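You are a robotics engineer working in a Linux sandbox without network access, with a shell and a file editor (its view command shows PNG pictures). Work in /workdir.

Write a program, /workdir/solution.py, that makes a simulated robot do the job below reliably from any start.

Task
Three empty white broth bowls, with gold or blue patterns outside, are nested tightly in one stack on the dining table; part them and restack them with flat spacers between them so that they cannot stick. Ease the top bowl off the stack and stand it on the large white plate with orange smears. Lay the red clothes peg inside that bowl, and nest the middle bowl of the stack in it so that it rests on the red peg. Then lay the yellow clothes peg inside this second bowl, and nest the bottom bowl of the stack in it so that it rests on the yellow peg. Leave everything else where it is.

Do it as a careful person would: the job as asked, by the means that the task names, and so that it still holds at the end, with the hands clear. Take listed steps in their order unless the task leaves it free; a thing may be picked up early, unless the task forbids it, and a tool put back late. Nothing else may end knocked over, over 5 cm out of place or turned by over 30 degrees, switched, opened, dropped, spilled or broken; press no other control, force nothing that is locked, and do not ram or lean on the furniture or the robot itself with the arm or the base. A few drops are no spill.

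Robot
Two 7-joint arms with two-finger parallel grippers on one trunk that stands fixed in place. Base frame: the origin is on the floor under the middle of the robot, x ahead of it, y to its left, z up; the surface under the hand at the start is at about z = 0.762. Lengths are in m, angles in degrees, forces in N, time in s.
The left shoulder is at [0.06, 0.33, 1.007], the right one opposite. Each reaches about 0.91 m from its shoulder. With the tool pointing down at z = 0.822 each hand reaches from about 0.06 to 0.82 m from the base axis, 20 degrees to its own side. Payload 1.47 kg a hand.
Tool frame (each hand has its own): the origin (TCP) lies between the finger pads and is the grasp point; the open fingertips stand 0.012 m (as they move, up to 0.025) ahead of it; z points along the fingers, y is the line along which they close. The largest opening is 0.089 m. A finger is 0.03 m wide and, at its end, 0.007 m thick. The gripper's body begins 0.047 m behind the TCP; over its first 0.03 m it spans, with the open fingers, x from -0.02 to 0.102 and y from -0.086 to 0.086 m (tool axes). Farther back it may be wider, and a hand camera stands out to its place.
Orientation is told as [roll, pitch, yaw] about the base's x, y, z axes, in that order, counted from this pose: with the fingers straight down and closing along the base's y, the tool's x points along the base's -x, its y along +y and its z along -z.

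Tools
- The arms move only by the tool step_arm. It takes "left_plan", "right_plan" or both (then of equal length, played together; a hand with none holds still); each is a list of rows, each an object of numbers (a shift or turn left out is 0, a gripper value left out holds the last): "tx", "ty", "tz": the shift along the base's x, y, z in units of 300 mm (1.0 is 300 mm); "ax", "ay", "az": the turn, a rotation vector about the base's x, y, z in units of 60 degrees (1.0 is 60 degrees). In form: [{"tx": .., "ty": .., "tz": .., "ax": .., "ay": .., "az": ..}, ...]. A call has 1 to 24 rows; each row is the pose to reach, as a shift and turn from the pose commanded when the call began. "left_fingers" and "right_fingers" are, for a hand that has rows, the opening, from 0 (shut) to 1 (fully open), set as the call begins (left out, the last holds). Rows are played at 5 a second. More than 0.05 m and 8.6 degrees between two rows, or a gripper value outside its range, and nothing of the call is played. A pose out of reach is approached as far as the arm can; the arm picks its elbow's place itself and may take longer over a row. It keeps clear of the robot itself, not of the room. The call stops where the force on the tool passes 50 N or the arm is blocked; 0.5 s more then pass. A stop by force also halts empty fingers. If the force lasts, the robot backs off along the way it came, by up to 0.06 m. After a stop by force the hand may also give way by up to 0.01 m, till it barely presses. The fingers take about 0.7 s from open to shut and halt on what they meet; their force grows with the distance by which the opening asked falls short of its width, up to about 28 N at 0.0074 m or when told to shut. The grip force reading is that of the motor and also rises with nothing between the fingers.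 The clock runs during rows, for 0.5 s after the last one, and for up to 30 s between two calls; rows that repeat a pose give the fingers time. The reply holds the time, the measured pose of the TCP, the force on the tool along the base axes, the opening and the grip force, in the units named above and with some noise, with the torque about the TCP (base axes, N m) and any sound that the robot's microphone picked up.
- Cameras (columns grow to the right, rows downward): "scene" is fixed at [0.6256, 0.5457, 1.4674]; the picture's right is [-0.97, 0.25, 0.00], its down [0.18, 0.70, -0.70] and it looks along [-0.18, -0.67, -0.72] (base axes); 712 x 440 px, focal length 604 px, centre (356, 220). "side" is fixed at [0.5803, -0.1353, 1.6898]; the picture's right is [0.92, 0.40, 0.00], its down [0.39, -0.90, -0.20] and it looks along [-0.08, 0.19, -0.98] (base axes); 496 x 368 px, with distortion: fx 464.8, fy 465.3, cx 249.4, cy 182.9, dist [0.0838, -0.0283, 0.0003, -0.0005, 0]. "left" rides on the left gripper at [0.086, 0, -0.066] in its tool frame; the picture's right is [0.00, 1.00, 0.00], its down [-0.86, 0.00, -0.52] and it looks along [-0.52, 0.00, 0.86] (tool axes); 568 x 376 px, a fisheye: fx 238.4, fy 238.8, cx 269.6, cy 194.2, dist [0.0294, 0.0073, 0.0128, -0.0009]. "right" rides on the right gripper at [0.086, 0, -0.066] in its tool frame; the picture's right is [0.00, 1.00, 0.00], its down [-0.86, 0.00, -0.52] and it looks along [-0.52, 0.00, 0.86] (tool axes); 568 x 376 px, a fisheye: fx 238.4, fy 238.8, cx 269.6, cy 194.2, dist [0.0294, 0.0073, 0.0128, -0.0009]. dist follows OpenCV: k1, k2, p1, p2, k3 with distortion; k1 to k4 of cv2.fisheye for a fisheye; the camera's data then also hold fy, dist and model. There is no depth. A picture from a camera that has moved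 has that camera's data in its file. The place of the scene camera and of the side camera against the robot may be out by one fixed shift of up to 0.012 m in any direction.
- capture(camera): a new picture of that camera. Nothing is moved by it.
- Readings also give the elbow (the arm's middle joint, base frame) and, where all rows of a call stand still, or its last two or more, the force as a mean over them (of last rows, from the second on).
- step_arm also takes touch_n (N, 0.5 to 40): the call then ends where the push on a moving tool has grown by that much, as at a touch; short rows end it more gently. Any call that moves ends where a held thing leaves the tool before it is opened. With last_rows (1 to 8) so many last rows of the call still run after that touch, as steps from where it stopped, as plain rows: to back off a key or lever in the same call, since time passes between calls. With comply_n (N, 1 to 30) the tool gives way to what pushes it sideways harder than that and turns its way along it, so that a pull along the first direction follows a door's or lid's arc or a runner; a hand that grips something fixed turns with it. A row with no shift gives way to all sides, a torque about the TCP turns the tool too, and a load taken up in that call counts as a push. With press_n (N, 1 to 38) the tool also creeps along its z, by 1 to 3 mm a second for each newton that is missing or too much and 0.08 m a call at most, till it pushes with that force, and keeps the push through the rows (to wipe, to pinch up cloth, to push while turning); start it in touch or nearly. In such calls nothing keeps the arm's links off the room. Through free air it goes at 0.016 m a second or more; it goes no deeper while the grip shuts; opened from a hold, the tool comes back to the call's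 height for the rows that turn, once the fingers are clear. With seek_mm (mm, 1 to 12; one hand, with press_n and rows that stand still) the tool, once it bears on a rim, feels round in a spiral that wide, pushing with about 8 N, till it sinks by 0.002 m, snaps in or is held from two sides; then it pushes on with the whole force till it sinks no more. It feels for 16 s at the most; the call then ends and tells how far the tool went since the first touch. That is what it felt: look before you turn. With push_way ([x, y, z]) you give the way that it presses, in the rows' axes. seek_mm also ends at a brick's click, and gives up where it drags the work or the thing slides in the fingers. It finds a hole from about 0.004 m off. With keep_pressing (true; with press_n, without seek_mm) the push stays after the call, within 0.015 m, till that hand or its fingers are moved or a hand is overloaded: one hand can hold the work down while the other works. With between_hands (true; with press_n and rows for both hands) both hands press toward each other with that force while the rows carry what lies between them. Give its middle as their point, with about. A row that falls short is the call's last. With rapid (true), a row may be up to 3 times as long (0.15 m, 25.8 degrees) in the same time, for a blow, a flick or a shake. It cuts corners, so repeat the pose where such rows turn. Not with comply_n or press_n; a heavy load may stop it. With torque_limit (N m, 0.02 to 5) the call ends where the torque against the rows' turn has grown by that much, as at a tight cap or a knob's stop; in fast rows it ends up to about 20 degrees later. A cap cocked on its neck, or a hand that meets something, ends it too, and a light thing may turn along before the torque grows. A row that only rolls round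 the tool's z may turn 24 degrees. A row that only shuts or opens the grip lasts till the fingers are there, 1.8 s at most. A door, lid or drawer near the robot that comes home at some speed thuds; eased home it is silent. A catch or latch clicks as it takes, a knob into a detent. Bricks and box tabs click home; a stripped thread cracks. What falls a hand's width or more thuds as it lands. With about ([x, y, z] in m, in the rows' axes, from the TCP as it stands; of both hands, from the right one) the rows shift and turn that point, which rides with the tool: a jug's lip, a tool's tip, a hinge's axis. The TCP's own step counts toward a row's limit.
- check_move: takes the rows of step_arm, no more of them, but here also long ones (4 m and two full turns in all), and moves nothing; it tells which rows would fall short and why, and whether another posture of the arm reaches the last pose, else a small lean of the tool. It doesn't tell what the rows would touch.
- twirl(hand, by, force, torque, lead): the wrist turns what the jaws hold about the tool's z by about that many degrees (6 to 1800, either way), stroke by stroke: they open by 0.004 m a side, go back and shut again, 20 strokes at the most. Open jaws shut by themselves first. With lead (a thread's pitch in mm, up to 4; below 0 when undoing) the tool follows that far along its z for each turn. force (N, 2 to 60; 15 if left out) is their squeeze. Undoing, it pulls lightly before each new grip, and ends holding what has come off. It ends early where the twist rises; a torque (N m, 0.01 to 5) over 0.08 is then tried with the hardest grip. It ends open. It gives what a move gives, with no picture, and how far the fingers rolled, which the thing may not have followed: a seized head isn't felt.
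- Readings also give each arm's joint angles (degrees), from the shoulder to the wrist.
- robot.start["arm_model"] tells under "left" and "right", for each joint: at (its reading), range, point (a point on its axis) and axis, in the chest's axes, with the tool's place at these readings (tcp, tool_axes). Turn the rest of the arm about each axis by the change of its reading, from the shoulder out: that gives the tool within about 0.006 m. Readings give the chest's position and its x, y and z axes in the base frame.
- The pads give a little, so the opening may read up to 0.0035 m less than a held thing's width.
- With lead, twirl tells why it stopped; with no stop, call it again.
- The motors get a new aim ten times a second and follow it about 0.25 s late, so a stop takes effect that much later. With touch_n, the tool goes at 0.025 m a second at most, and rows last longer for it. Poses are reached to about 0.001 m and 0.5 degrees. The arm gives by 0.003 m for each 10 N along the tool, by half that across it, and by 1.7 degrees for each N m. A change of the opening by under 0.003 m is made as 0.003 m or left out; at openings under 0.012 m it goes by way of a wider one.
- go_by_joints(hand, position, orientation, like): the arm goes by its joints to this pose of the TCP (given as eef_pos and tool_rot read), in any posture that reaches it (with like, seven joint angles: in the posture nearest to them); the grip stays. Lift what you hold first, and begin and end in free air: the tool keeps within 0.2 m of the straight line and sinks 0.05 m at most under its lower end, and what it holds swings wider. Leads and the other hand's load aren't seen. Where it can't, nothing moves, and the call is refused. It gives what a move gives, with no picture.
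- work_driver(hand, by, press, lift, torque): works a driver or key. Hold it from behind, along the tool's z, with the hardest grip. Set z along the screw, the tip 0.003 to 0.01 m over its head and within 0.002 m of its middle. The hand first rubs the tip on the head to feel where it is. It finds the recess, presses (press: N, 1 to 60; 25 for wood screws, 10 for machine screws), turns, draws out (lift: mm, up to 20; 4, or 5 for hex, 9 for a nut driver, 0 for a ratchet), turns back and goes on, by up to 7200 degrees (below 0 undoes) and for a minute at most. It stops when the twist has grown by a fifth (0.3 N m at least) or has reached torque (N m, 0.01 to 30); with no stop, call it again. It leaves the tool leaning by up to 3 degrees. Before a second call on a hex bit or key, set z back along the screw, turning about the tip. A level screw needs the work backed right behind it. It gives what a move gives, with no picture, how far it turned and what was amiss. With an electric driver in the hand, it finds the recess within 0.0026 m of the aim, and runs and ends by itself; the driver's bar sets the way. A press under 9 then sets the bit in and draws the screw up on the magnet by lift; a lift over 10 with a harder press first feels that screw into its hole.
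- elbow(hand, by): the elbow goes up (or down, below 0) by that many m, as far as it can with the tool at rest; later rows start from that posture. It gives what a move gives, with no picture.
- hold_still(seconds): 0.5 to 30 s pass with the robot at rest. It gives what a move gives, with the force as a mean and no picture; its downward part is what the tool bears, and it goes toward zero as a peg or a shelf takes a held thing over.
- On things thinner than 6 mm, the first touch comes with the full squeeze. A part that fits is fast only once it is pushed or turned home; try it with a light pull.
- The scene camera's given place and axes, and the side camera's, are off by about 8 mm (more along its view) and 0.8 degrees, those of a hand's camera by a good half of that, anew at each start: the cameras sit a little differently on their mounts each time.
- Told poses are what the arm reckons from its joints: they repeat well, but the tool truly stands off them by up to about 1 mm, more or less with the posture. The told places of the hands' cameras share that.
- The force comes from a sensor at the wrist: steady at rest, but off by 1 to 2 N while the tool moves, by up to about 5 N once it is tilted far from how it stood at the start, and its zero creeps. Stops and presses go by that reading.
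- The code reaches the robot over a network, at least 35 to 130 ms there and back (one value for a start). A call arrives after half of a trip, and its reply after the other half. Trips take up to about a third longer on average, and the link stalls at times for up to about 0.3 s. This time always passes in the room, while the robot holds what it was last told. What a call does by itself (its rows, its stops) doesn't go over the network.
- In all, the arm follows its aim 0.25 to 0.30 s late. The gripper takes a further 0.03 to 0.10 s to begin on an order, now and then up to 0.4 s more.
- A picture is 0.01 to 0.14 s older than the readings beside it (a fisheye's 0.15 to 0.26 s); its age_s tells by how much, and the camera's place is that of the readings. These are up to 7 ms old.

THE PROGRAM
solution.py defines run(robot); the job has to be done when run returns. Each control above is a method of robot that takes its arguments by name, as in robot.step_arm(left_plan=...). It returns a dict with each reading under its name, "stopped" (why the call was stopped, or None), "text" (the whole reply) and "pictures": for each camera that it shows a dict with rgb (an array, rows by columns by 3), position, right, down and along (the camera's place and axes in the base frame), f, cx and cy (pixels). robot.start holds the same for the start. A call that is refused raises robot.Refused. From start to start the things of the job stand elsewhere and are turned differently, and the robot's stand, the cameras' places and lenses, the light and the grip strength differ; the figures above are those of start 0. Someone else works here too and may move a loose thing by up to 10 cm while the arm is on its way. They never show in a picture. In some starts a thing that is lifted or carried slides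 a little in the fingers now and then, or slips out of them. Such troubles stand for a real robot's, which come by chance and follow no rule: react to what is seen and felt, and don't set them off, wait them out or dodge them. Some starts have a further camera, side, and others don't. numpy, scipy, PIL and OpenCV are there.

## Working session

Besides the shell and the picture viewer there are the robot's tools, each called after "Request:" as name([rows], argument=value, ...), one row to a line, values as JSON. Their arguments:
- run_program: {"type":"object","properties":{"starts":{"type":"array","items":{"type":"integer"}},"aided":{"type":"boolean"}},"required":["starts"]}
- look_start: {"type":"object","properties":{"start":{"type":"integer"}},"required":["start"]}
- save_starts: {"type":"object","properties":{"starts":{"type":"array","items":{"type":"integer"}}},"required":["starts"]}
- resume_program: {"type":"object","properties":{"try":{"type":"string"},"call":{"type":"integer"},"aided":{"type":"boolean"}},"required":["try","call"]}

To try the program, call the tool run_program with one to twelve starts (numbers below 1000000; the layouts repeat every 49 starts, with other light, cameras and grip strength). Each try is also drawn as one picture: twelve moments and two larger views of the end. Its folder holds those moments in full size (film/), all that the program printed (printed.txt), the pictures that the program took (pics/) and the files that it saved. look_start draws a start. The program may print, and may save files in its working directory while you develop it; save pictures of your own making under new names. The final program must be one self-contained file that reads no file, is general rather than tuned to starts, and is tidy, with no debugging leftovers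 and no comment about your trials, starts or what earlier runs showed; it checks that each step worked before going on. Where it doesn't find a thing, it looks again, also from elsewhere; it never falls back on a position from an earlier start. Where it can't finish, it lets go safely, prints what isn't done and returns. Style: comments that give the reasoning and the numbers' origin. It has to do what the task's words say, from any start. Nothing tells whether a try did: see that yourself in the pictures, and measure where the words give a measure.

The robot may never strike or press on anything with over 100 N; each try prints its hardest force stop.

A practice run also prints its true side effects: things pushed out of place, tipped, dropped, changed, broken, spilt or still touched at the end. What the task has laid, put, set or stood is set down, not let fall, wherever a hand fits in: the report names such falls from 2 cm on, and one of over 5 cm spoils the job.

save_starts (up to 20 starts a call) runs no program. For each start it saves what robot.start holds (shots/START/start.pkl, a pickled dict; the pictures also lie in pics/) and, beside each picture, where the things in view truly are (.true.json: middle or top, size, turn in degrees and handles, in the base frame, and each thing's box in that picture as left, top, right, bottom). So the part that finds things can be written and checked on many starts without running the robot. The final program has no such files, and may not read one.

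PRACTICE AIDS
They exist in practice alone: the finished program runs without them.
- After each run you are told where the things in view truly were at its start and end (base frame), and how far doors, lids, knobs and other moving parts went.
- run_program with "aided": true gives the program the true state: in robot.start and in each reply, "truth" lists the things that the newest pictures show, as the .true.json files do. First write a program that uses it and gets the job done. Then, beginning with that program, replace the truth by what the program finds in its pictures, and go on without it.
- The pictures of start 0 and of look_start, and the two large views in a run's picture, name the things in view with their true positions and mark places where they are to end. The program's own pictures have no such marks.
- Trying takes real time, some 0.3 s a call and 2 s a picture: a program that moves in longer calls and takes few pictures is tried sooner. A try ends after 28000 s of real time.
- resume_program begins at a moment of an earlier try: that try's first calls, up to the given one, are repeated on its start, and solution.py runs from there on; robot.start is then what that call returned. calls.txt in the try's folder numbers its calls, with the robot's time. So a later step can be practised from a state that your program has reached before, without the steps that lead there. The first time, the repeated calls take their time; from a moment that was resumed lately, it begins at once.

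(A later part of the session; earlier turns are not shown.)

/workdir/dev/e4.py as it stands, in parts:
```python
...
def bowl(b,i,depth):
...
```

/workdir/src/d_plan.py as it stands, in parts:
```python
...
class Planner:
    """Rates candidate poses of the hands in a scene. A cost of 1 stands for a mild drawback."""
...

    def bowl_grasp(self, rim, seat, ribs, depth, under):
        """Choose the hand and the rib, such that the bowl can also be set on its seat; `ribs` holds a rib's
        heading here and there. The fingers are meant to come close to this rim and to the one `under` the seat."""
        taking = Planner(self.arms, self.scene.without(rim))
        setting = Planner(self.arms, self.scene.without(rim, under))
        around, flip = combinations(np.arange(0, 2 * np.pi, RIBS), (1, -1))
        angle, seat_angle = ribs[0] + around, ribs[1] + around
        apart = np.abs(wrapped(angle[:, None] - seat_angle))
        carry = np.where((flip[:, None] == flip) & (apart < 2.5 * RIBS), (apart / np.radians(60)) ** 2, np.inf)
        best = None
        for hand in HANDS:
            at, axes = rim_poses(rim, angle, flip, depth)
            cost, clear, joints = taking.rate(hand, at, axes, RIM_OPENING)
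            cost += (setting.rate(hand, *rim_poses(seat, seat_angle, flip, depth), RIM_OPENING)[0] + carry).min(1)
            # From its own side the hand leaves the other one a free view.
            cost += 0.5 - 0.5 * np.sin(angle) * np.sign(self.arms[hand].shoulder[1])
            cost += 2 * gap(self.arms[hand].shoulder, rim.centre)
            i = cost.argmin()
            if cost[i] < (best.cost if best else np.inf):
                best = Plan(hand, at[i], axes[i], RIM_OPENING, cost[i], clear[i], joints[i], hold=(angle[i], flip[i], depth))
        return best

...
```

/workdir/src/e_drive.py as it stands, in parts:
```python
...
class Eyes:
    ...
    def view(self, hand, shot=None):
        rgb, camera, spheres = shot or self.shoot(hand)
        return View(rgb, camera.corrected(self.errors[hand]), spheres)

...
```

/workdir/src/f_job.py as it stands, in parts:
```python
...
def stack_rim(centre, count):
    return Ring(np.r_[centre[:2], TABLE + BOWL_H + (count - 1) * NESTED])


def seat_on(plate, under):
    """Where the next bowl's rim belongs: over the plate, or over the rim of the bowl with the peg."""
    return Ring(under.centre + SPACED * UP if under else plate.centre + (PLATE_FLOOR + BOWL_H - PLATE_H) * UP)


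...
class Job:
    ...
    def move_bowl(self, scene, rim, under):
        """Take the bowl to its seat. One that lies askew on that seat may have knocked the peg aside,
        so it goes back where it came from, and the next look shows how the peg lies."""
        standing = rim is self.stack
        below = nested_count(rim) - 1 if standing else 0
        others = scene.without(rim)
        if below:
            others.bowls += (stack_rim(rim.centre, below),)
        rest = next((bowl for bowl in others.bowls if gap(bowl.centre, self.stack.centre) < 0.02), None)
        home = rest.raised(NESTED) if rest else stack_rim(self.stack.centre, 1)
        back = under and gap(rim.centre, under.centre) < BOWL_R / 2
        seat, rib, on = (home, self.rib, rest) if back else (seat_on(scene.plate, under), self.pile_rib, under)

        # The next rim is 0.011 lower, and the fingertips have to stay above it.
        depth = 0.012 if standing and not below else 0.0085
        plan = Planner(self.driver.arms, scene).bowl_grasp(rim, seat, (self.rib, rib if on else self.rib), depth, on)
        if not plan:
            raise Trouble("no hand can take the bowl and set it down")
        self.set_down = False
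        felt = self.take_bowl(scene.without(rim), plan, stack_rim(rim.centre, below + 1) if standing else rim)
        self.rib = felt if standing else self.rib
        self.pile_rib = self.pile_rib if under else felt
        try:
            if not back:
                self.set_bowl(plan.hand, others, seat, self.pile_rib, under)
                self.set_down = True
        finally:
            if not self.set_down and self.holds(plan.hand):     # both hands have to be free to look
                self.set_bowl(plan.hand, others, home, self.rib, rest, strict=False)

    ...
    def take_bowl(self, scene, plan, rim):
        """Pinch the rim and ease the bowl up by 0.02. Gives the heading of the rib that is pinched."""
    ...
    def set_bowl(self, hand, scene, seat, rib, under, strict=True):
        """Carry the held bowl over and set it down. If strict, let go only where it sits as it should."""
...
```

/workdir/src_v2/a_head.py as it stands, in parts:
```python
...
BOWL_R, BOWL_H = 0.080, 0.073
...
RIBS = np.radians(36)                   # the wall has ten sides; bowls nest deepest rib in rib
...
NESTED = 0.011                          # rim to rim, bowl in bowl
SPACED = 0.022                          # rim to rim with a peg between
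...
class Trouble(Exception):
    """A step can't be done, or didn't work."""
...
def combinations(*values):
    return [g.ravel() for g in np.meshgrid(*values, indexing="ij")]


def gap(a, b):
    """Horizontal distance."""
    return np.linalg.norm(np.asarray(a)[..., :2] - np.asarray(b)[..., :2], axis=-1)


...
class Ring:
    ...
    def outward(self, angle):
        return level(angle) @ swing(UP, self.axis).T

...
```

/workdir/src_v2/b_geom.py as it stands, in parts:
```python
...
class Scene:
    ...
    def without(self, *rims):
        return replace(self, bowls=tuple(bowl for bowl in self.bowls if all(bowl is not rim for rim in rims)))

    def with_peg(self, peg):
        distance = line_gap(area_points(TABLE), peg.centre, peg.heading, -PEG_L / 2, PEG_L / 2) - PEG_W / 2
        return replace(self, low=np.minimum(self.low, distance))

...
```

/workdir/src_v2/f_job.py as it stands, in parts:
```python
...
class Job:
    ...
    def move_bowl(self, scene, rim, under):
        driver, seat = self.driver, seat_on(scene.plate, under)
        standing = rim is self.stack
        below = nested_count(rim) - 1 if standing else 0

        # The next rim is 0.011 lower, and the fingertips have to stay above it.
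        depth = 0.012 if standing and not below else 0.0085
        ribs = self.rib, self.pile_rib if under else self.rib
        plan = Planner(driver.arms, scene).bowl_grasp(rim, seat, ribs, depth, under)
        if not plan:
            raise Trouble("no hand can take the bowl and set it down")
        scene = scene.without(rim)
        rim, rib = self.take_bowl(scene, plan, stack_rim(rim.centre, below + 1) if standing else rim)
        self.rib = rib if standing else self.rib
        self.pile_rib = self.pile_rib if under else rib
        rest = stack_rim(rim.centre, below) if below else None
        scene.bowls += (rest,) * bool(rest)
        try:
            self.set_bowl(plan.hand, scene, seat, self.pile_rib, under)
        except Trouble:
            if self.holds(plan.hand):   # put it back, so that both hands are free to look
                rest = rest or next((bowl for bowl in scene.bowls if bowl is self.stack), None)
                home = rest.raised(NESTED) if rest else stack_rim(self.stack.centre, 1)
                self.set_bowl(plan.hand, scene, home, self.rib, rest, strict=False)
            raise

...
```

```bash
cd /workdir && python - <<'E'
p='src/f_job.py'; s=open(p).read()
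old=s[s.index("        standing = rim is self.stack\n"):s.index("        self.rib = felt if standing")]
new='''        standing, below = rim is self.stack, 2 - len(self.pile)
        home, rest = stack_rim(self.stack.centre, below + 1), stack_rim(self.stack.centre, below) if below else None
        rim, scene = home if standing else rim, scene.without(rim, self.stack)
        scene.bowls += (rest,) * bool(rest)
        back = under and gap(rim.centre, under.centre) < BOWL_R / 2
        seat, rib = (home, self.rib) if back else (seat_on(scene.plate, under), self.pile_rib if under else self.rib)

        # The next rim is 0.011 lower, and the fingertips have to stay above it.
        depth = 0.012 if standing and not below else 0.0085
        plan = Planner(self.driver.arms, scene).bowl_grasp(rim, seat, (self.rib, rib), depth)
        if not plan:
            raise Trouble("no hand can take the bowl and set it down")
        self.set_down = False
        felt = self.take_bowl(scene.without_nest(rim), plan, rim)
'''
s=s.replace(old,new)
s=s.replace("self.set_bowl(plan.hand, others,","self.set_bowl(plan.hand, scene,")
open(p,'w').write(s)

p='src/b_geom.py'; s=open(p).read()
s=s.replace('''    def with_peg(self, peg):''','''    def without_nest(self, rim, spacing=NESTED):
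        """Without the bowl that this one is nested in: fingers on the one rim are meant to come close to the other."""
        return self.without(*(bowl for bowl in self.bowls if np.linalg.norm(bowl.centre - rim.centre) < spacing + 0.006))

    def with_peg(self, peg):''')
open(p,'w').write(s)

p='src/d_plan.py'; s=open(p).read()
old=s[s.index("    def bowl_grasp("):s.index("        around, flip = combinations(np.arange(0, 2 * np.pi, RIBS)")]
new='''    def bowl_grasp(self, rim, seat, ribs, depth):
        """Choose the hand and the rib, such that the bowl can also be set on its seat; `ribs` holds
        a rib's heading here and there."""
        taking = Planner(self.arms, self.scene.without_nest(rim))
        setting = Planner(self.arms, self.scene.without_nest(seat, SPACED))
'''
s=s.replace(old,new)
s=s.replace('''            # From its own side the hand leaves the other one a free view.
            cost += 0.5 - 0.5 * np.sin(angle) * np.sign(self.arms[hand].shoulder[1])
            cost += 2 * gap(self.arms[hand].shoulder, rim.centre)
''','''            # From its own side the hand leaves the other one a free view; a tilted rim is freest where it is high.
            cost += 0.5 - 0.5 * np.sin(angle) * np.sign(self.arms[hand].shoulder[1])
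            cost += 2 * gap(self.arms[hand].shoulder, rim.centre) - 6 * rim.outward(angle)[:, 2]
''')
open(p,'w').write(s)
E
python dev/build.py dbg drop; sed -n '/def move_bowl/,/def holds/p' src/f_job.py
```

```text
1822 lines
    def move_bowl(self, scene, rim, under):
        """Take the bowl to its seat. One that lies askew on that seat may have knocked the peg aside,
        so it goes back where it came from, and the next look shows how the peg lies."""
        standing, below = rim is self.stack, 2 - len(self.pile)
        home, rest = stack_rim(self.stack.centre, below + 1), stack_rim(self.stack.centre, below) if below else None
        rim, scene = home if standing else rim, scene.without(rim, self.stack)
        scene.bowls += (rest,) * bool(rest)
        back = under and gap(rim.centre, under.centre) < BOWL_R / 2
        seat, rib = (home, self.rib) if back else (seat_on(scene.plate, under), self.pile_rib if under else self.rib)

        # The next rim is 0.011 lower, and the fingertips have to stay above it.
        depth = 0.012 if standing and not below else 0.0085
        plan = Planner(self.driver.arms, scene).bowl_grasp(rim, seat, (self.rib, rib), depth)
        if not plan:
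            raise Trouble("no hand can take the bowl and set it down")
        self.set_down = False
        felt = self.take_bowl(scene.without_nest(rim), plan, rim)
        self.rib = felt if standing else self.rib
        self.pile_rib = self.pile_rib if under else felt
        try:
            if not back:
                self.set_bowl(plan.hand, scene, seat, self.pile_rib, under)
                self.set_down = True
        finally:
            if not self.set_down and self.holds(plan.hand):     # both hands have to be free to look
                self.set_bowl(plan.hand, scene, home, self.rib, rest, strict=False)

    def holds(self, hand):
```

Request:
run_program(starts=[0,2,3,7,8,13,15,18,28,34,36,41], aided=true)

```text
start 0: the program ran to its end; ended at 285 s after 182 calls; force stops 0; side effects: kese gold tipped; picture: runs/020_start0/film.png
truly, at the start (base frame, m): broth bowl middle [0.54, -0.12, 0.821], turned -90.0 degrees; plate middle [0.56, 0.105, 0.771], turned -90.0 degrees; clothes peg middle [0.742, 0.092, 0.766], turned -92.0 degrees; broth bowl middle [0.54, -0.12, 0.81], turned -90.0 degrees; clothes peg middle [0.43, 0.01, 0.766], turned -90.0 degrees; broth bowl middle [0.54, -0.12, 0.798], turned -90.0 degrees; remote power button middle [0.536, -0.28, 0.781], slid to -0.0 (shut 0.0, open 0.002); remote channel button middle [0.555, -0.316, 0.781], slid to -0.0 (shut 0.0, open 0.002); remote number one button middle [0.57, -0.348, 0.781], slid to -0.0 (shut 0.0, open 0.002); remote control middle [0.565, -0.335, 0.77], turned 28.0 degrees; remote number two button middle [0.58, -0.367, 0.781], slid to -0.0 (shut 0.0, open 0.002); remote number three button middle [0.589, -0.386, 0.781], slid to -0.0 (shut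 0.0, open 0.002); saucer middle [0.685, -0.035, 0.771], turned -90.0 degrees; teaspoon middle [0.73, -0.119, 0.765], turned -20.0 degrees; mug middle [0.703, 0.207, 0.815], turned -80.0 degrees
truly, at the end (base frame, m): broth bowl middle [0.545, -0.1, 0.85], turned -87.0 degrees; plate middle [0.56, 0.105, 0.771], turned -90.0 degrees; clothes peg middle [0.742, 0.092, 0.766], turned -92.0 degrees; broth bowl middle [0.539, -0.126, 0.81], turned -90.0 degrees; clothes peg middle [0.43, 0.01, 0.766], turned -90.0 degrees; broth bowl middle [0.539, -0.126, 0.798], turned -90.0 degrees; remote number one button middle [0.57, -0.348, 0.781], slid to -0.0 (shut 0.0, open 0.002); remote channel button middle [0.555, -0.316, 0.781], slid to -0.0 (shut 0.0, open 0.002); remote number two button middle [0.58, -0.367, 0.781], slid to -0.0 (shut 0.0, open 0.002); remote number three button middle [0.589, -0.386, 0.781], slid to -0.0 (shut 0.0, open 0.002); remote power button middle [0.536, -0.28, 0.781], slid to -0.0 (shut 0.0, open 0.002); remote control middle [0.565, -0.335, 0.77], turned 28.0 degrees; mug middle [0.703, 0.207, 0.815], turned -80.0 degrees
truly, parts that move: remote power button slides from 0 (shut) to 2 (open) mm: -0 at the start, -0 to -0 on the way, -0 at the end; remote channel button slides from 0 (shut) to 2 (open) mm: -0 at the start, -0 to -0 on the way, -0 at the end; remote number one button slides from 0 (shut) to 2 (open) mm: -0 at the start, -0 to -0 on the way, -0 at the end; remote number two button slides from 0 (shut) to 2 (open) mm: -0 at the start, -0 to -0 on the way, -0 at the end; remote number three button slides from 0 (shut) to 2 (open) mm: -0 at the start, -0 to -0 on the way, -0 at the end
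While trying to stand the top bowl on the plate: dropped on purpose.
While trying to stand the top bowl on the plate: not all bowls are in sight, right side up.
While trying to stand the top bowl on the plate: not all bowls are in sight, right side up.
While trying to stand the top bowl on the plate: not all bowls are in sight, right side up.
While trying to stand the top bowl on the plate: not all bowls are in sight, right side up.
Not done: stand the top bowl on the plate; lay the red peg in the first bowl; nest the middle bowl on the red peg; lay the yellow peg in the second bowl; nest the bottom bowl on the yellow peg.

start 2: the program ran to its end; ended at 622 s after 391 calls; force stops 0; side effects: none; picture: runs/020_start2/film.png
truly, at the start (base frame, m): broth bowl middle [0.59, -0.12, 0.821], turned -90.0 degrees; plate middle [0.61, 0.105, 0.771], turned -90.0 degrees; clothes peg middle [0.781, 0.081, 0.766], turned 100.0 degrees; broth bowl middle [0.59, -0.12, 0.81], turned -90.0 degrees; clothes peg middle [0.48, 0.01, 0.766], turned -90.0 degrees; broth bowl middle [0.59, -0.12, 0.798], turned -90.0 degrees; remote power button middle [0.586, -0.28, 0.781], slid to -0.0 (shut 0.0, open 0.002); remote channel button middle [0.605, -0.316, 0.781], slid to -0.0 (shut 0.0, open 0.002); remote control middle [0.615, -0.335, 0.77], turned 28.0 degrees; remote number one button middle [0.62, -0.348, 0.781], slid to -0.0 (shut 0.0, open 0.002); remote number two button middle [0.63, -0.367, 0.781], slid to -0.0 (shut 0.0, open 0.002); remote number three button middle [0.639, -0.386, 0.781], slid to -0.0 (shut 0.0, open 0.002); mug middle [0.753, 0.207, 0.815], turned -80.0 degrees; saucer middle [0.735, -0.035, 0.771], turned -90.0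 degrees
truly, at the end (base frame, m): broth bowl middle [0.617, 0.117, 0.802], turned -85.0 degrees; plate middle [0.61, 0.105, 0.771], turned -90.0 degrees; clothes peg middle [0.619, 0.119, 0.782], turned 123.0 degrees; broth bowl middle [0.617, 0.123, 0.824], turned -85.0 degrees; clothes peg middle [0.616, 0.122, 0.805], turned -101.0 degrees; broth bowl middle [0.615, 0.117, 0.846], turned 20.0 degrees; remote channel button middle [0.605, -0.316, 0.781], slid to -0.0 (shut 0.0, open 0.002); remote number one button middle [0.62, -0.348, 0.781], slid to -0.0 (shut 0.0, open 0.002); remote power button middle [0.586, -0.28, 0.781], slid to -0.0 (shut 0.0, open 0.002); remote number two button middle [0.63, -0.367, 0.781], slid to -0.0 (shut 0.0, open 0.002); remote number three button middle [0.639, -0.386, 0.781], slid to -0.0 (shut 0.0, open 0.002); remote control middle [0.615, -0.335, 0.77], turned 28.0 degrees; mug middle [0.753, 0.207, 0.815], turned -80.0 degrees
truly, parts that move: remote power button slides from 0 (shut) to 2 (open) mm: -0 at the start, -0 to -0 on the way, -0 at the end; remote channel button slides from 0 (shut) to 2 (open) mm: -0 at the start, -0 to -0 on the way, -0 at the end; remote number one button slides from 0 (shut) to 2 (open) mm: -0 at the start, -0 to -0 on the way, -0 at the end; remote number two button slides from 0 (shut) to 2 (open) mm: -0 at the start, -0 to -0 on the way, -0 at the end; remote number three button slides from 0 (shut) to 2 (open) mm: -0 at the start, -0 to -0 on the way, -0 at the end
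While trying to stand the top bowl on the plate: dropped on purpose.
While trying to nest the middle bowl on the red peg: dropped on purpose.
While trying to nest the bottom bowl on the yellow peg: dropped on purpose.
Done: the three bowls stand on the plate with a peg between each pair.

start 3: the program ran to its end; ended at 305 s after 182 calls; force stops 0; side effects: kese gold tipped; picture: runs/020_start3/film.png
truly, at the start (base frame, m): broth bowl middle [0.54, -0.12, 0.821], turned -90.0 degrees; plate middle [0.56, 0.105, 0.771], turned -90.0 degrees; clothes peg middle [0.721, 0.091, 0.766], turned -129.0 degrees; broth bowl middle [0.54, -0.12, 0.81], turned -90.0 degrees; clothes peg middle [0.434, 0.053, 0.766], turned -9.0 degrees; broth bowl middle [0.54, -0.12, 0.798], turned -90.0 degrees; remote power button middle [0.536, -0.28, 0.781], slid to -0.0 (shut 0.0, open 0.002); remote channel button middle [0.555, -0.316, 0.781], slid to -0.0 (shut 0.0, open 0.002); remote number one button middle [0.57, -0.348, 0.781], slid to -0.0 (shut 0.0, open 0.002); remote control middle [0.565, -0.335, 0.77], turned 28.0 degrees; remote number two button middle [0.58, -0.367, 0.781], slid to -0.0 (shut 0.0, open 0.002); remote number three button middle [0.589, -0.386, 0.781], slid to -0.0 (shut 0.0, open 0.002); mug middle [0.703, 0.207, 0.815], turned -80.0 degrees
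truly, at the end (base frame, m): broth bowl middle [0.544, -0.097, 0.849], turned -86.0 degrees; plate middle [0.56, 0.105, 0.771], turned -90.0 degrees; clothes peg middle [0.721, 0.091, 0.766], turned -129.0 degrees; broth bowl middle [0.539, -0.124, 0.81], turned -90.0 degrees; clothes peg middle [0.434, 0.053, 0.766], turned -9.0 degrees; broth bowl middle [0.539, -0.123, 0.798], turned -90.0 degrees; remote number one button middle [0.57, -0.348, 0.781], slid to -0.0 (shut 0.0, open 0.002); remote channel button middle [0.555, -0.316, 0.781], slid to -0.0 (shut 0.0, open 0.002); remote number two button middle [0.58, -0.367, 0.781], slid to -0.0 (shut 0.0, open 0.002); remote number three button middle [0.589, -0.386, 0.781], slid to -0.0 (shut 0.0, open 0.002); remote power button middle [0.536, -0.28, 0.781], slid to -0.0 (shut 0.0, open 0.002); remote control middle [0.565, -0.335, 0.77], turned 28.0 degrees; mug middle [0.703, 0.207, 0.815], turned -80.0 degrees
truly, parts that move: remote power button slides from 0 (shut) to 2 (open) mm: -0 at the start, -0 to -0 on the way, -0 at the end; remote channel button slides from 0 (shut) to 2 (open) mm: -0 at the start, -0 to -0 on the way, -0 at the end; remote number one button slides from 0 (shut) to 2 (open) mm: -0 at the start, -0 to -0 on the way, -0 at the end; remote number two button slides from 0 (shut) to 2 (open) mm: -0 at the start, -0 to -0 on the way, -0 at the end; remote number three button slides from 0 (shut) to 2 (open) mm: -0 at the start, -0 to -0 on the way, -0 at the end
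While trying to stand the top bowl on the plate: dropped on purpose.
While trying to stand the top bowl on the plate: not all bowls are in sight, right side up.
While trying to stand the top bowl on the plate: not all bowls are in sight, right side up.
While trying to stand the top bowl on the plate: not all bowls are in sight, right side up.
While trying to stand the top bowl on the plate: not all bowls are in sight, right side up.
Not done: stand the top bowl on the plate; lay the red peg in the first bowl; nest the middle bowl on the red peg; lay the yellow peg in the second bowl; nest the bottom bowl on the yellow peg.

start 7: the program ran to its end; ended at 295 s after 182 calls; force stops 0; side effects: kese gold tipped; kese gold was dropped, not set down; picture: runs/020_start7/film.png
truly, at the start (base frame, m): broth bowl middle [0.54, -0.07, 0.821], turned -90.0 degrees; plate middle [0.56, 0.155, 0.771], turned -90.0 degrees; clothes peg middle [0.742, 0.149, 0.766], turned -79.0 degrees; broth bowl middle [0.54, -0.07, 0.81], turned -90.0 degrees; clothes peg middle [0.473, 0.032, 0.766], turned 88.0 degrees; broth bowl middle [0.54, -0.07, 0.798], turned -90.0 degrees; remote power button middle [0.536, -0.23, 0.781], slid to -0.0 (shut 0.0, open 0.002); mug middle [0.703, 0.257, 0.815], turned -80.0 degrees; remote channel button middle [0.555, -0.266, 0.781], slid to -0.0 (shut 0.0, open 0.002); remote control middle [0.565, -0.285, 0.77], turned 28.0 degrees; remote number one button middle [0.57, -0.298, 0.781], slid to -0.0 (shut 0.0, open 0.002); remote number two button middle [0.58, -0.317, 0.781], slid to -0.0 (shut 0.0, open 0.002); saucer middle [0.685, 0.015, 0.771], turned -90.0 degrees; remote number three button middle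 [0.589, -0.336, 0.781], slid to -0.0 (shut 0.0, open 0.002)
truly, at the end (base frame, m): broth bowl middle [0.542, -0.054, 0.842], turned -93.0 degrees; plate middle [0.56, 0.155, 0.771], turned -90.0 degrees; clothes peg middle [0.742, 0.149, 0.766], turned -79.0 degrees; broth bowl middle [0.539, -0.075, 0.81], turned -90.0 degrees; clothes peg middle [0.473, 0.032, 0.766], turned 88.0 degrees; broth bowl middle [0.539, -0.075, 0.798], turned -90.0 degrees; remote number two button middle [0.58, -0.317, 0.781], slid to -0.0 (shut 0.0, open 0.002); remote number three button middle [0.589, -0.336, 0.781], slid to -0.0 (shut 0.0, open 0.002); remote number one button middle [0.57, -0.298, 0.781], slid to -0.0 (shut 0.0, open 0.002); remote channel button middle [0.555, -0.266, 0.781], slid to -0.0 (shut 0.0, open 0.002); remote control middle [0.565, -0.285, 0.77], turned 28.0 degrees; remote power button middle [0.536, -0.23, 0.781], slid to -0.0 (shut 0.0, open 0.002); mug middle [0.703, 0.257, 0.815], turned -80.0 degrees
truly, parts that move: remote power button slides from 0 (shut) to 2 (open) mm: -0 at the start, -0 to -0 on the way, -0 at the end; remote channel button slides from 0 (shut) to 2 (open) mm: -0 at the start, -0 to -0 on the way, -0 at the end; remote number one button slides from 0 (shut) to 2 (open) mm: -0 at the start, -0 to -0 on the way, -0 at the end; remote number two button slides from 0 (shut) to 2 (open) mm: -0 at the start, -0 to -0 on the way, -0 at the end; remote number three button slides from 0 (shut) to 2 (open) mm: -0 at the start, -0 to -0 on the way, -0 at the end
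While trying to stand the top bowl on the plate: dropped on purpose.
While trying to stand the top bowl on the plate: not all bowls are in sight, right side up.
While trying to stand the top bowl on the plate: not all bowls are in sight, right side up.
While trying to stand the top bowl on the plate: not all bowls are in sight, right side up.
While trying to stand the top bowl on the plate: not all bowls are in sight, right side up.
Not done: stand the top bowl on the plate; lay the red peg in the first bowl; nest the middle bowl on the red peg; lay the yellow peg in the second bowl; nest the bottom bowl on the yellow peg.

start 8: the program ran to its end; ended at 293 s after 182 calls; force stops 0; side effects: kese gold tipped; kese gold was dropped, not set down; picture: runs/020_start8/film.png
truly, at the start (base frame, m): broth bowl middle [0.59, -0.12, 0.821], turned -90.0 degrees; plate middle [0.61, 0.105, 0.771], turned -90.0 degrees; clothes peg middle [0.796, 0.091, 0.766], turned -70.0 degrees; broth bowl middle [0.59, -0.12, 0.81], turned -90.0 degrees; clothes peg middle [0.48, 0.01, 0.766], turned -90.0 degrees; broth bowl middle [0.59, -0.12, 0.798], turned -90.0 degrees; remote power button middle [0.586, -0.28, 0.781], slid to -0.0 (shut 0.0, open 0.002); remote channel button middle [0.605, -0.316, 0.781], slid to -0.0 (shut 0.0, open 0.002); remote number one button middle [0.62, -0.348, 0.781], slid to -0.0 (shut 0.0, open 0.002); remote control middle [0.615, -0.335, 0.77], turned 28.0 degrees; remote number two button middle [0.63, -0.367, 0.781], slid to -0.0 (shut 0.0, open 0.002); mug middle [0.753, 0.207, 0.815], turned -80.0 degrees; remote number three button middle [0.639, -0.386, 0.781], slid to -0.0 (shut 0.0, open 0.002)
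truly, at the end (base frame, m): broth bowl middle [0.591, -0.102, 0.842], turned -92.0 degrees; plate middle [0.61, 0.105, 0.771], turned -90.0 degrees; clothes peg middle [0.796, 0.091, 0.766], turned -70.0 degrees; broth bowl middle [0.589, -0.124, 0.81], turned -91.0 degrees; clothes peg middle [0.48, 0.01, 0.766], turned -90.0 degrees; broth bowl middle [0.589, -0.124, 0.798], turned -91.0 degrees; remote channel button middle [0.605, -0.316, 0.781], slid to -0.0 (shut 0.0, open 0.002); remote number one button middle [0.62, -0.348, 0.781], slid to -0.0 (shut 0.0, open 0.002); remote power button middle [0.586, -0.28, 0.781], slid to -0.0 (shut 0.0, open 0.002); remote number two button middle [0.63, -0.367, 0.781], slid to -0.0 (shut 0.0, open 0.002); remote number three button middle [0.639, -0.386, 0.781], slid to -0.0 (shut 0.0, open 0.002); remote control middle [0.615, -0.335, 0.77], turned 28.0 degrees; mug middle [0.753, 0.207, 0.815], turned -80.0 degrees
truly, parts that move: remote power button slides from 0 (shut) to 2 (open) mm: -0 at the start, -0 to -0 on the way, -0 at the end; remote channel button slides from 0 (shut) to 2 (open) mm: -0 at the start, -0 to -0 on the way, -0 at the end; remote number one button slides from 0 (shut) to 2 (open) mm: -0 at the start, -0 to -0 on the way, -0 at the end; remote number two button slides from 0 (shut) to 2 (open) mm: -0 at the start, -0 to -0 on the way, -0 at the end; remote number three button slides from 0 (shut) to 2 (open) mm: -0 at the start, -0 to -0 on the way, -0 at the end
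While trying to stand the top bowl on the plate: dropped on purpose.
While trying to stand the top bowl on the plate: not all bowls are in sight, right side up.
While trying to stand the top bowl on the plate: not all bowls are in sight, right side up.
While trying to stand the top bowl on the plate: not all bowls are in sight, right side up.
While trying to stand the top bowl on the plate: not all bowls are in sight, right side up.
Not done: stand the top bowl on the plate; lay the red peg in the first bowl; nest the middle bowl on the red peg; lay the yellow peg in the second bowl; nest the bottom bowl on the yellow peg.

start 13: the program ran to its end; ended at 296 s after 182 calls; force stops 0; side effects: kese gold tipped; kese gold was dropped, not set down; picture: runs/020_start13/film.png
truly, at the start (base frame, m): broth bowl middle [0.54, -0.12, 0.821], turned -90.0 degrees; plate middle [0.56, 0.105, 0.771], turned -90.0 degrees; clothes peg middle [0.714, 0.078, 0.766], turned 65.0 degrees; broth bowl middle [0.54, -0.12, 0.81], turned -90.0 degrees; clothes peg middle [0.43, 0.01, 0.766], turned -90.0 degrees; broth bowl middle [0.54, -0.12, 0.798], turned -90.0 degrees; mug middle [0.703, 0.207, 0.815], turned -80.0 degrees; remote power button middle [0.536, -0.28, 0.781], slid to -0.0 (shut 0.0, open 0.002); saucer middle [0.685, -0.035, 0.771], turned -90.0 degrees; remote channel button middle [0.555, -0.316, 0.781], slid to -0.0 (shut 0.0, open 0.002); remote number one button middle [0.57, -0.348, 0.781], slid to -0.0 (shut 0.0, open 0.002); remote control middle [0.565, -0.335, 0.77], turned 28.0 degrees; remote number two button middle [0.58, -0.367, 0.781], slid to -0.0 (shut 0.0, open 0.002); remote number three button middle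 [0.59, -0.385, 0.781], slid to -0.0 (shut 0.0, open 0.002)
truly, at the end (base frame, m): broth bowl middle [0.544, -0.099, 0.842], turned -94.0 degrees; plate middle [0.56, 0.105, 0.771], turned -90.0 degrees; clothes peg middle [0.714, 0.078, 0.766], turned 65.0 degrees; broth bowl middle [0.54, -0.12, 0.81], turned -91.0 degrees; clothes peg middle [0.43, 0.01, 0.766], turned -90.0 degrees; broth bowl middle [0.54, -0.12, 0.798], turned -91.0 degrees; remote number one button middle [0.57, -0.348, 0.781], slid to -0.0 (shut 0.0, open 0.002); remote channel button middle [0.555, -0.316, 0.781], slid to -0.0 (shut 0.0, open 0.002); remote number two button middle [0.58, -0.367, 0.781], slid to -0.0 (shut 0.0, open 0.002); remote number three button middle [0.59, -0.385, 0.781], slid to -0.0 (shut 0.0, open 0.002); remote power button middle [0.536, -0.28, 0.781], slid to -0.0 (shut 0.0, open 0.002); remote control middle [0.565, -0.335, 0.77], turned 28.0 degrees; mug middle [0.703, 0.207, 0.815], turned -80.0 degrees
truly, parts that move: remote power button slides from 0 (shut) to 2 (open) mm: -0 at the start, -0 to -0 on the way, -0 at the end; remote channel button slides from 0 (shut) to 2 (open) mm: -0 at the start, -0 to -0 on the way, -0 at the end; remote number one button slides from 0 (shut) to 2 (open) mm: -0 at the start, -0 to -0 on the way, -0 at the end; remote number two button slides from 0 (shut) to 2 (open) mm: -0 at the start, -0 to -0 on the way, -0 at the end; remote number three button slides from 0 (shut) to 2 (open) mm: -0 at the start, -0 to -0 on the way, -0 at the end
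While trying to stand the top bowl on the plate: dropped on purpose.
While trying to stand the top bowl on the plate: not all bowls are in sight, right side up.
While trying to stand the top bowl on the plate: not all bowls are in sight, right side up.
While trying to stand the top bowl on the plate: not all bowls are in sight, right side up.
While trying to stand the top bowl on the plate: not all bowls are in sight, right side up.
Not done: stand the top bowl on the plate; lay the red peg in the first bowl; nest the middle bowl on the red peg; lay the yellow peg in the second bowl; nest the bottom bowl on the yellow peg.

start 15: the program ran to its end; ended at 585 s after 368 calls; force stops 0; side effects: none; picture: runs/020_start15/film.png
truly, at the start (base frame, m): broth bowl middle [0.54, -0.07, 0.821], turned -90.0 degrees; plate middle [0.56, 0.155, 0.771], turned -90.0 degrees; clothes peg middle [0.831, 0.299, 0.766], turned 109.0 degrees; broth bowl middle [0.54, -0.07, 0.81], turned -90.0 degrees; clothes peg middle [0.42, 0.023, 0.766], turned -138.0 degrees; broth bowl middle [0.54, -0.07, 0.798], turned -90.0 degrees; remote power button middle [0.536, -0.23, 0.781], slid to -0.0 (shut 0.0, open 0.002); remote channel button middle [0.555, -0.266, 0.781], slid to -0.0 (shut 0.0, open 0.002); remote number one button middle [0.57, -0.298, 0.781], slid to -0.0 (shut 0.0, open 0.002); remote control middle [0.565, -0.285, 0.77], turned 28.0 degrees; remote number two button middle [0.58, -0.317, 0.781], slid to -0.0 (shut 0.0, open 0.002); remote number three button middle [0.589, -0.336, 0.781], slid to -0.0 (shut 0.0, open 0.002); saucer middle [0.685, 0.015, 0.771], turned -90.0 degrees; teaspoon middle [0.73, -0.069, 0.765], turned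 -20.0 degrees
truly, at the end (base frame, m): broth bowl middle [0.563, 0.165, 0.802], turned -94.0 degrees; plate middle [0.56, 0.155, 0.771], turned -90.0 degrees; clothes peg middle [0.563, 0.172, 0.784], turned 84.0 degrees; broth bowl middle [0.564, 0.173, 0.825], turned -93.0 degrees; clothes peg middle [0.562, 0.168, 0.806], turned -132.0 degrees; broth bowl middle [0.567, 0.168, 0.847], turned -164.0 degrees; remote number two button middle [0.58, -0.317, 0.781], slid to -0.0 (shut 0.0, open 0.002); remote number three button middle [0.589, -0.336, 0.781], slid to -0.0 (shut 0.0, open 0.002); remote number one button middle [0.57, -0.298, 0.781], slid to -0.0 (shut 0.0, open 0.002); remote channel button middle [0.555, -0.266, 0.781], slid to -0.0 (shut 0.0, open 0.002); remote control middle [0.565, -0.285, 0.77], turned 28.0 degrees; remote power button middle [0.536, -0.23, 0.781], slid to -0.0 (shut 0.0, open 0.002); mug middle [0.703, 0.257, 0.815], turned -80.0 degrees
truly, parts that move: remote power button slides from 0 (shut) to 2 (open) mm: -0 at the start, -0 to -0 on the way, -0 at the end; remote channel button slides from 0 (shut) to 2 (open) mm: -0 at the start, -0 to -0 on the way, -0 at the end; remote number one button slides from 0 (shut) to 2 (open) mm: -0 at the start, -0 to -0 on the way, -0 at the end; remote number two button slides from 0 (shut) to 2 (open) mm: -0 at the start, -0 to -0 on the way, -0 at the end; remote number three button slides from 0 (shut) to 2 (open) mm: -0 at the start, -0 to -0 on the way, -0 at the end
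While trying to stand the top bowl on the plate: dropped on purpose.
While trying to nest the middle bowl on the red peg: dropped on purpose.
While trying to nest the bottom bowl on the yellow peg: dropped on purpose.
Done: the three bowls stand on the plate with a peg between each pair.

start 18: the program ran to its end; ended at 966 s after 580 calls; force stops 0; side effects: none; picture: runs/020_start18/film.png
truly, at the start (base frame, m): broth bowl middle [0.54, -0.12, 0.821], turned -90.0 degrees; plate middle [0.56, 0.105, 0.771], turned -90.0 degrees; clothes peg middle [0.834, 0.235, 0.766], turned 51.0 degrees; broth bowl middle [0.54, -0.12, 0.81], turned -90.0 degrees; clothes peg middle [0.42, -0.021, 0.766], turned 46.0 degrees; broth bowl middle [0.54, -0.12, 0.798], turned -90.0 degrees; mug middle [0.703, 0.207, 0.815], turned -80.0 degrees; remote power button middle [0.536, -0.28, 0.781], slid to -0.0 (shut 0.0, open 0.002); saucer middle [0.685, -0.035, 0.771], turned -90.0 degrees; remote channel button middle [0.555, -0.316, 0.781], slid to -0.0 (shut 0.0, open 0.002); remote number one button middle [0.57, -0.348, 0.781], slid to -0.0 (shut 0.0, open 0.002); remote control middle [0.565, -0.335, 0.77], turned 28.0 degrees; remote number two button middle [0.58, -0.367, 0.781], slid to -0.0 (shut 0.0, open 0.002)
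truly, at the end (base frame, m): broth bowl middle [0.562, 0.128, 0.802], turned -107.0 degrees; plate middle [0.56, 0.105, 0.771], turned -90.0 degrees; clothes peg middle [0.563, 0.125, 0.782], turned 14.0 degrees; broth bowl middle [0.562, 0.126, 0.823], turned -71.0 degrees; clothes peg middle [0.563, 0.129, 0.803], turned 30.0 degrees; broth bowl middle [0.562, 0.103, 0.866], turned -122.0 degrees; remote number one button middle [0.57, -0.348, 0.781], slid to -0.0 (shut 0.0, open 0.002); remote channel button middle [0.555, -0.316, 0.781], slid to -0.0 (shut 0.0, open 0.002); remote number two button middle [0.58, -0.367, 0.781], slid to -0.0 (shut 0.0, open 0.002); remote number three button middle [0.59, -0.385, 0.781], slid to -0.0 (shut 0.0, open 0.002); remote power button middle [0.536, -0.28, 0.781], slid to -0.0 (shut 0.0, open 0.002); remote control middle [0.565, -0.335, 0.77], turned 28.0 degrees; mug middle [0.703, 0.207, 0.815], turned -80.0 degrees
truly, parts that move: remote power button slides from 0 (shut) to 2 (open) mm: -0 at the start, -0 to -0 on the way, -0 at the end; remote channel button slides from 0 (shut) to 2 (open) mm: -0 at the start, -0 to -0 on the way, -0 at the end; remote number one button slides from 0 (shut) to 2 (open) mm: -0 at the start, -0 to -0 on the way, -0 at the end; remote number two button slides from 0 (shut) to 2 (open) mm: -0 at the start, -0 to -0 on the way, -0 at the end; remote number three button slides from 0 (shut) to 2 (open) mm: -0 at the start, -0 to -0 on the way, -0 at the end
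While trying to stand the top bowl on the plate: dropped on purpose.
While trying to stand the top bowl on the plate: the load slipped out of the fingers.
While trying to stand the top bowl on the plate: the fingers didn't shut on one rim.
While trying to nest the middle bowl on the red peg: dropped on purpose.
While trying to nest the middle bowl on the red peg: the right hand didn't get where it was sent (stopped in row 5 (right hand): the force on the tool changed by as much as was asked; the commanded pose now lies on the row's line, as far along as the tool got).
While trying to nest the middle bowl on the red peg: the right hand didn't get where it was sent (stopped in row 5 (right hand): the force on the tool changed by as much as was asked; the commanded pose now lies on the row's line, as far along as the tool got).
While trying to nest the bottom bowl on the yellow peg: dropped on purpose.
While trying to nest the bottom bowl on the yellow peg: not all bowls are in sight, right side up.
While trying to nest the bottom bowl on the yellow peg: not all bowls are in sight, right side up.
While trying to nest the bottom bowl on the yellow peg: not all bowls are in sight, right side up.
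While trying to nest the bottom bowl on the yellow peg: not all bowls are in sight, right side up.
Not done: nest the bottom bowl on the yellow peg.

start 28: the program ran to its end; ended at 650 s after 383 calls; force stops 0; side effects: none; picture: runs/020_start28/film.png
truly, at the start (base frame, m): broth bowl middle [0.59, -0.12, 0.821], turned -90.0 degrees; plate middle [0.61, 0.105, 0.771], turned -90.0 degrees; clothes peg middle [0.783, 0.087, 0.766], turned 88.0 degrees; broth bowl middle [0.59, -0.12, 0.81], turned -90.0 degrees; clothes peg middle [0.48, 0.06, 0.766], turned 12.0 degrees; broth bowl middle [0.59, -0.12, 0.798], turned -90.0 degrees; remote power button middle [0.586, -0.28, 0.781], slid to -0.0 (shut 0.0, open 0.002); remote channel button middle [0.605, -0.316, 0.781], slid to -0.0 (shut 0.0, open 0.002); remote control middle [0.615, -0.335, 0.77], turned 28.0 degrees; remote number one button middle [0.62, -0.348, 0.781], slid to -0.0 (shut 0.0, open 0.002); remote number two button middle [0.63, -0.367, 0.781], slid to -0.0 (shut 0.0, open 0.002); mug middle [0.753, 0.207, 0.815], turned -80.0 degrees; remote number three button middle [0.639, -0.386, 0.781], slid to -0.0 (shut 0.0, open 0.002); saucer middle [0.735, -0.035, 0.771], turned -90.0 degrees; teaspoon middle [0.78, -0.119, 0.765], turned -20.0 degrees
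truly, at the end (base frame, m): broth bowl middle [0.609, 0.151, 0.802], turned -87.0 degrees; plate middle [0.607, 0.144, 0.771], turned -76.0 degrees; clothes peg middle [0.609, 0.15, 0.784], turned 133.0 degrees; broth bowl middle [0.619, -0.018, 0.815], turned -68.0 degrees; clothes peg middle [0.48, 0.06, 0.766], turned 12.0 degrees; broth bowl middle [0.62, -0.041, 0.811], turned -64.0 degrees; remote channel button middle [0.605, -0.316, 0.781], slid to -0.0 (shut 0.0, open 0.002); remote number one button middle [0.62, -0.348, 0.781], slid to -0.0 (shut 0.0, open 0.002); remote power button middle [0.586, -0.28, 0.781], slid to -0.0 (shut 0.0, open 0.002); remote number two button middle [0.63, -0.367, 0.781], slid to -0.0 (shut 0.0, open 0.002); remote number three button middle [0.639, -0.386, 0.781], slid to -0.0 (shut 0.0, open 0.002); remote control middle [0.615, -0.335, 0.77], turned 28.0 degrees; mug middle [0.753, 0.207, 0.815], turned -80.0 degrees
truly, parts that move: remote power button slides from 0 (shut) to 2 (open) mm: -0 at the start, -0 to -0 on the way, -0 at the end; remote channel button slides from 0 (shut) to 2 (open) mm: -0 at the start, -0 to -0 on the way, -0 at the end; remote number one button slides from 0 (shut) to 2 (open) mm: -0 at the start, -0 to -0 on the way, -0 at the end; remote number two button slides from 0 (shut) to 2 (open) mm: -0 at the start, -0 to -0 on the way, -0 at the end; remote number three button slides from 0 (shut) to 2 (open) mm: -0 at the start, -0 to -0 on the way, -0 at the end
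While trying to stand the top bowl on the plate: dropped on purpose.
While trying to nest the middle bowl on the red peg: there is no clear way for the load.
While trying to nest the middle bowl on the red peg: the next bowl came up with it.
While trying to nest the middle bowl on the red peg: the next bowl came up with it.
While trying to nest the middle bowl on the red peg: the next bowl came up with it.
While trying to nest the middle bowl on the red peg: the next bowl came up with it.
Not done: nest the middle bowl on the red peg; lay the yellow peg in the second bowl; nest the bottom bowl on the yellow peg.

start 34: the program ran to its end; ended at 296 s after 182 calls; force stops 0; side effects: kese gold tipped; kese gold was dropped, not set down; picture: runs/020_start34/film.png
truly, at the start (base frame, m): broth bowl middle [0.59, -0.12, 0.821], turned -90.0 degrees; plate middle [0.61, 0.105, 0.771], turned -90.0 degrees; clothes peg middle [0.764, 0.092, 0.766], turned -34.0 degrees; broth bowl middle [0.59, -0.12, 0.81], turned -90.0 degrees; clothes peg middle [0.476, 0.039, 0.766], turned -25.0 degrees; broth bowl middle [0.59, -0.12, 0.798], turned -90.0 degrees; mug middle [0.753, 0.207, 0.815], turned -80.0 degrees; remote power button middle [0.586, -0.28, 0.781], slid to -0.0 (shut 0.0, open 0.002); remote channel button middle [0.605, -0.316, 0.781], slid to -0.0 (shut 0.0, open 0.002)
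truly, at the end (base frame, m): broth bowl middle [0.591, -0.106, 0.841], turned -92.0 degrees; plate middle [0.61, 0.105, 0.771], turned -90.0 degrees; clothes peg middle [0.764, 0.092, 0.766], turned -34.0 degrees; broth bowl middle [0.589, -0.128, 0.81], turned -91.0 degrees; clothes peg middle [0.476, 0.039, 0.766], turned -25.0 degrees; broth bowl middle [0.589, -0.127, 0.798], turned -91.0 degrees; remote channel button middle [0.605, -0.316, 0.781], slid to -0.0 (shut 0.0, open 0.002); remote number one button middle [0.62, -0.348, 0.781], slid to -0.0 (shut 0.0, open 0.002); remote power button middle [0.586, -0.28, 0.781], slid to -0.0 (shut 0.0, open 0.002); remote number two button middle [0.63, -0.367, 0.781], slid to -0.0 (shut 0.0, open 0.002); remote number three button middle [0.639, -0.386, 0.781], slid to -0.0 (shut 0.0, open 0.002); remote control middle [0.615, -0.335, 0.77], turned 28.0 degrees; mug middle [0.753, 0.207, 0.815], turned -80.0 degrees
truly, parts that move: remote power button slides from 0 (shut) to 2 (open) mm: -0 at the start, -0 to -0 on the way, -0 at the end; remote channel button slides from 0 (shut) to 2 (open) mm: -0 at the start, -0 to -0 on the way, -0 at the end; remote number one button slides from 0 (shut) to 2 (open) mm: -0 at the start, -0 to -0 on the way, -0 at the end; remote number two button slides from 0 (shut) to 2 (open) mm: -0 at the start, -0 to -0 on the way, -0 at the end; remote number three button slides from 0 (shut) to 2 (open) mm: -0 at the start, -0 to -0 on the way, -0 at the end
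While trying to stand the top bowl on the plate: dropped on purpose.
While trying to stand the top bowl on the plate: not all bowls are in sight, right side up.
While trying to stand the top bowl on the plate: not all bowls are in sight, right side up.
While trying to stand the top bowl on the plate: not all bowls are in sight, right side up.
While trying to stand the top bowl on the plate: not all bowls are in sight, right side up.
Not done: stand the top bowl on the plate; lay the red peg in the first bowl; nest the middle bowl on the red peg; lay the yellow peg in the second bowl; nest the bottom bowl on the yellow peg.

start 36: the program ran to its end; ended at 293 s after 182 calls; force stops 0; side effects: kese gold tipped; kese gold was dropped, not set down; picture: runs/020_start36/film.png
truly, at the start (base frame, m): broth bowl middle [0.54, -0.07, 0.821], turned -90.0 degrees; plate middle [0.56, 0.155, 0.771], turned -90.0 degrees; clothes peg middle [0.763, 0.139, 0.766], turned 141.0 degrees; broth bowl middle [0.54, -0.07, 0.81], turned -90.0 degrees; clothes peg middle [0.43, 0.06, 0.766], turned -90.0 degrees; broth bowl middle [0.54, -0.07, 0.798], turned -90.0 degrees; remote power button middle [0.536, -0.23, 0.781], slid to -0.0 (shut 0.0, open 0.002); remote channel button middle [0.555, -0.266, 0.781], slid to -0.0 (shut 0.0, open 0.002); remote number one button middle [0.57, -0.298, 0.781], slid to -0.0 (shut 0.0, open 0.002); remote control middle [0.565, -0.285, 0.77], turned 28.0 degrees; mug middle [0.703, 0.257, 0.815], turned -80.0 degrees; remote number two button middle [0.58, -0.317, 0.781], slid to -0.0 (shut 0.0, open 0.002); remote number three button middle [0.589, -0.336, 0.781], slid to -0.0 (shut 0.0, open 0.002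); saucer middle [0.685, 0.015, 0.771], turned -90.0 degrees
truly, at the end (base frame, m): broth bowl middle [0.542, -0.052, 0.842], turned -93.0 degrees; plate middle [0.56, 0.155, 0.771], turned -90.0 degrees; clothes peg middle [0.763, 0.139, 0.766], turned 141.0 degrees; broth bowl middle [0.539, -0.075, 0.81], turned -90.0 degrees; clothes peg middle [0.43, 0.06, 0.766], turned -90.0 degrees; broth bowl middle [0.539, -0.074, 0.798], turned -90.0 degrees; remote number two button middle [0.58, -0.317, 0.781], slid to -0.0 (shut 0.0, open 0.002); remote number three button middle [0.589, -0.336, 0.781], slid to -0.0 (shut 0.0, open 0.002); remote number one button middle [0.57, -0.298, 0.781], slid to -0.0 (shut 0.0, open 0.002); remote channel button middle [0.555, -0.266, 0.781], slid to -0.0 (shut 0.0, open 0.002); remote control middle [0.565, -0.285, 0.77], turned 28.0 degrees; remote power button middle [0.536, -0.23, 0.781], slid to -0.0 (shut 0.0, open 0.002); mug middle [0.703, 0.257, 0.815], turned -80.0 degrees
truly, parts that move: remote power button slides from 0 (shut) to 2 (open) mm: -0 at the start, -0 to -0 on the way, -0 at the end; remote channel button slides from 0 (shut) to 2 (open) mm: -0 at the start, -0 to -0 on the way, -0 at the end; remote number one button slides from 0 (shut) to 2 (open) mm: -0 at the start, -0 to -0 on the way, -0 at the end; remote number two button slides from 0 (shut) to 2 (open) mm: -0 at the start, -0 to -0 on the way, -0 at the end; remote number three button slides from 0 (shut) to 2 (open) mm: -0 at the start, -0 to -0 on the way, -0 at the end
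While trying to stand the top bowl on the plate: dropped on purpose.
While trying to stand the top bowl on the plate: not all bowls are in sight, right side up.
While trying to stand the top bowl on the plate: not all bowls are in sight, right side up.
While trying to stand the top bowl on the plate: not all bowls are in sight, right side up.
While trying to stand the top bowl on the plate: not all bowls are in sight, right side up.
Not done: stand the top bowl on the plate; lay the red peg in the first bowl; nest the middle bowl on the red peg; lay the yellow peg in the second bowl; nest the bottom bowl on the yellow peg.

start 41: the program ran to its end; ended at 304 s after 182 calls; force stops 0; side effects: kese gold was dropped, not set down; picture: runs/020_start41/film.png
truly, at the start (base frame, m): broth bowl middle [0.54, -0.12, 0.821], turned -90.0 degrees; plate middle [0.56, 0.105, 0.771], turned -90.0 degrees; clothes peg middle [0.624, 0.272, 0.766], turned 11.0 degrees; broth bowl middle [0.54, -0.12, 0.81], turned -90.0 degrees; clothes peg middle [0.429, -0.057, 0.766], turned 163.0 degrees; broth bowl middle [0.54, -0.12, 0.798], turned -90.0 degrees; remote channel button middle [0.555, -0.316, 0.781], slid to -0.0 (shut 0.0, open 0.002); mug middle [0.703, 0.207, 0.815], turned -80.0 degrees; remote number one button middle [0.57, -0.348, 0.781], slid to -0.0 (shut 0.0, open 0.002); remote control middle [0.565, -0.335, 0.77], turned 28.0 degrees; remote number two button middle [0.58, -0.367, 0.781], slid to -0.0 (shut 0.0, open 0.002); remote number three button middle [0.589, -0.386, 0.781], slid to -0.0 (shut 0.0, open 0.002); saucer middle [0.685, -0.035, 0.771], turned -90.0 degrees
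truly, at the end (base frame, m): broth bowl middle [0.541, -0.106, 0.838], turned -91.0 degrees; plate middle [0.56, 0.105, 0.771], turned -90.0 degrees; clothes peg middle [0.624, 0.272, 0.766], turned 11.0 degrees; broth bowl middle [0.539, -0.126, 0.81], turned -91.0 degrees; clothes peg middle [0.429, -0.057, 0.766], turned 163.0 degrees; broth bowl middle [0.539, -0.126, 0.798], turned -91.0 degrees; remote number one button middle [0.57, -0.348, 0.781], slid to -0.0 (shut 0.0, open 0.002); remote channel button middle [0.555, -0.316, 0.781], slid to -0.0 (shut 0.0, open 0.002); remote number two button middle [0.58, -0.367, 0.781], slid to -0.0 (shut 0.0, open 0.002); remote number three button middle [0.589, -0.386, 0.781], slid to -0.0 (shut 0.0, open 0.002); remote power button middle [0.536, -0.28, 0.781], slid to -0.0 (shut 0.0, open 0.002); remote control middle [0.565, -0.335, 0.77], turned 28.0 degrees; mug middle [0.703, 0.207, 0.815], turned -80.0 degrees
truly, parts that move: remote channel button slides from 0 (shut) to 2 (open) mm: -0 at the start, -0 to -0 on the way, -0 at the end; remote number one button slides from 0 (shut) to 2 (open) mm: -0 at the start, -0 to -0 on the way, -0 at the end; remote number two button slides from 0 (shut) to 2 (open) mm: -0 at the start, -0 to -0 on the way, -0 at the end; remote number three button slides from 0 (shut) to 2 (open) mm: -0 at the start, -0 to -0 on the way, -0 at the end; remote power button slides from 0 (shut) to 2 (open) mm: -0 at the start, -0 to -0 on the way, -0 at the end
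While trying to stand the top bowl on the plate: dropped on purpose.
While trying to stand the top bowl on the plate: not all bowls are in sight, right side up.
While trying to stand the top bowl on the plate: not all bowls are in sight, right side up.
While trying to stand the top bowl on the plate: not all bowls are in sight, right side up.
While trying to stand the top bowl on the plate: not all bowls are in sight, right side up.
Not done: stand the top bowl on the plate; lay the red peg in the first bowl; nest the middle bowl on the red peg; lay the yellow peg in the second bowl; nest the bottom bowl on the yellow peg.
```

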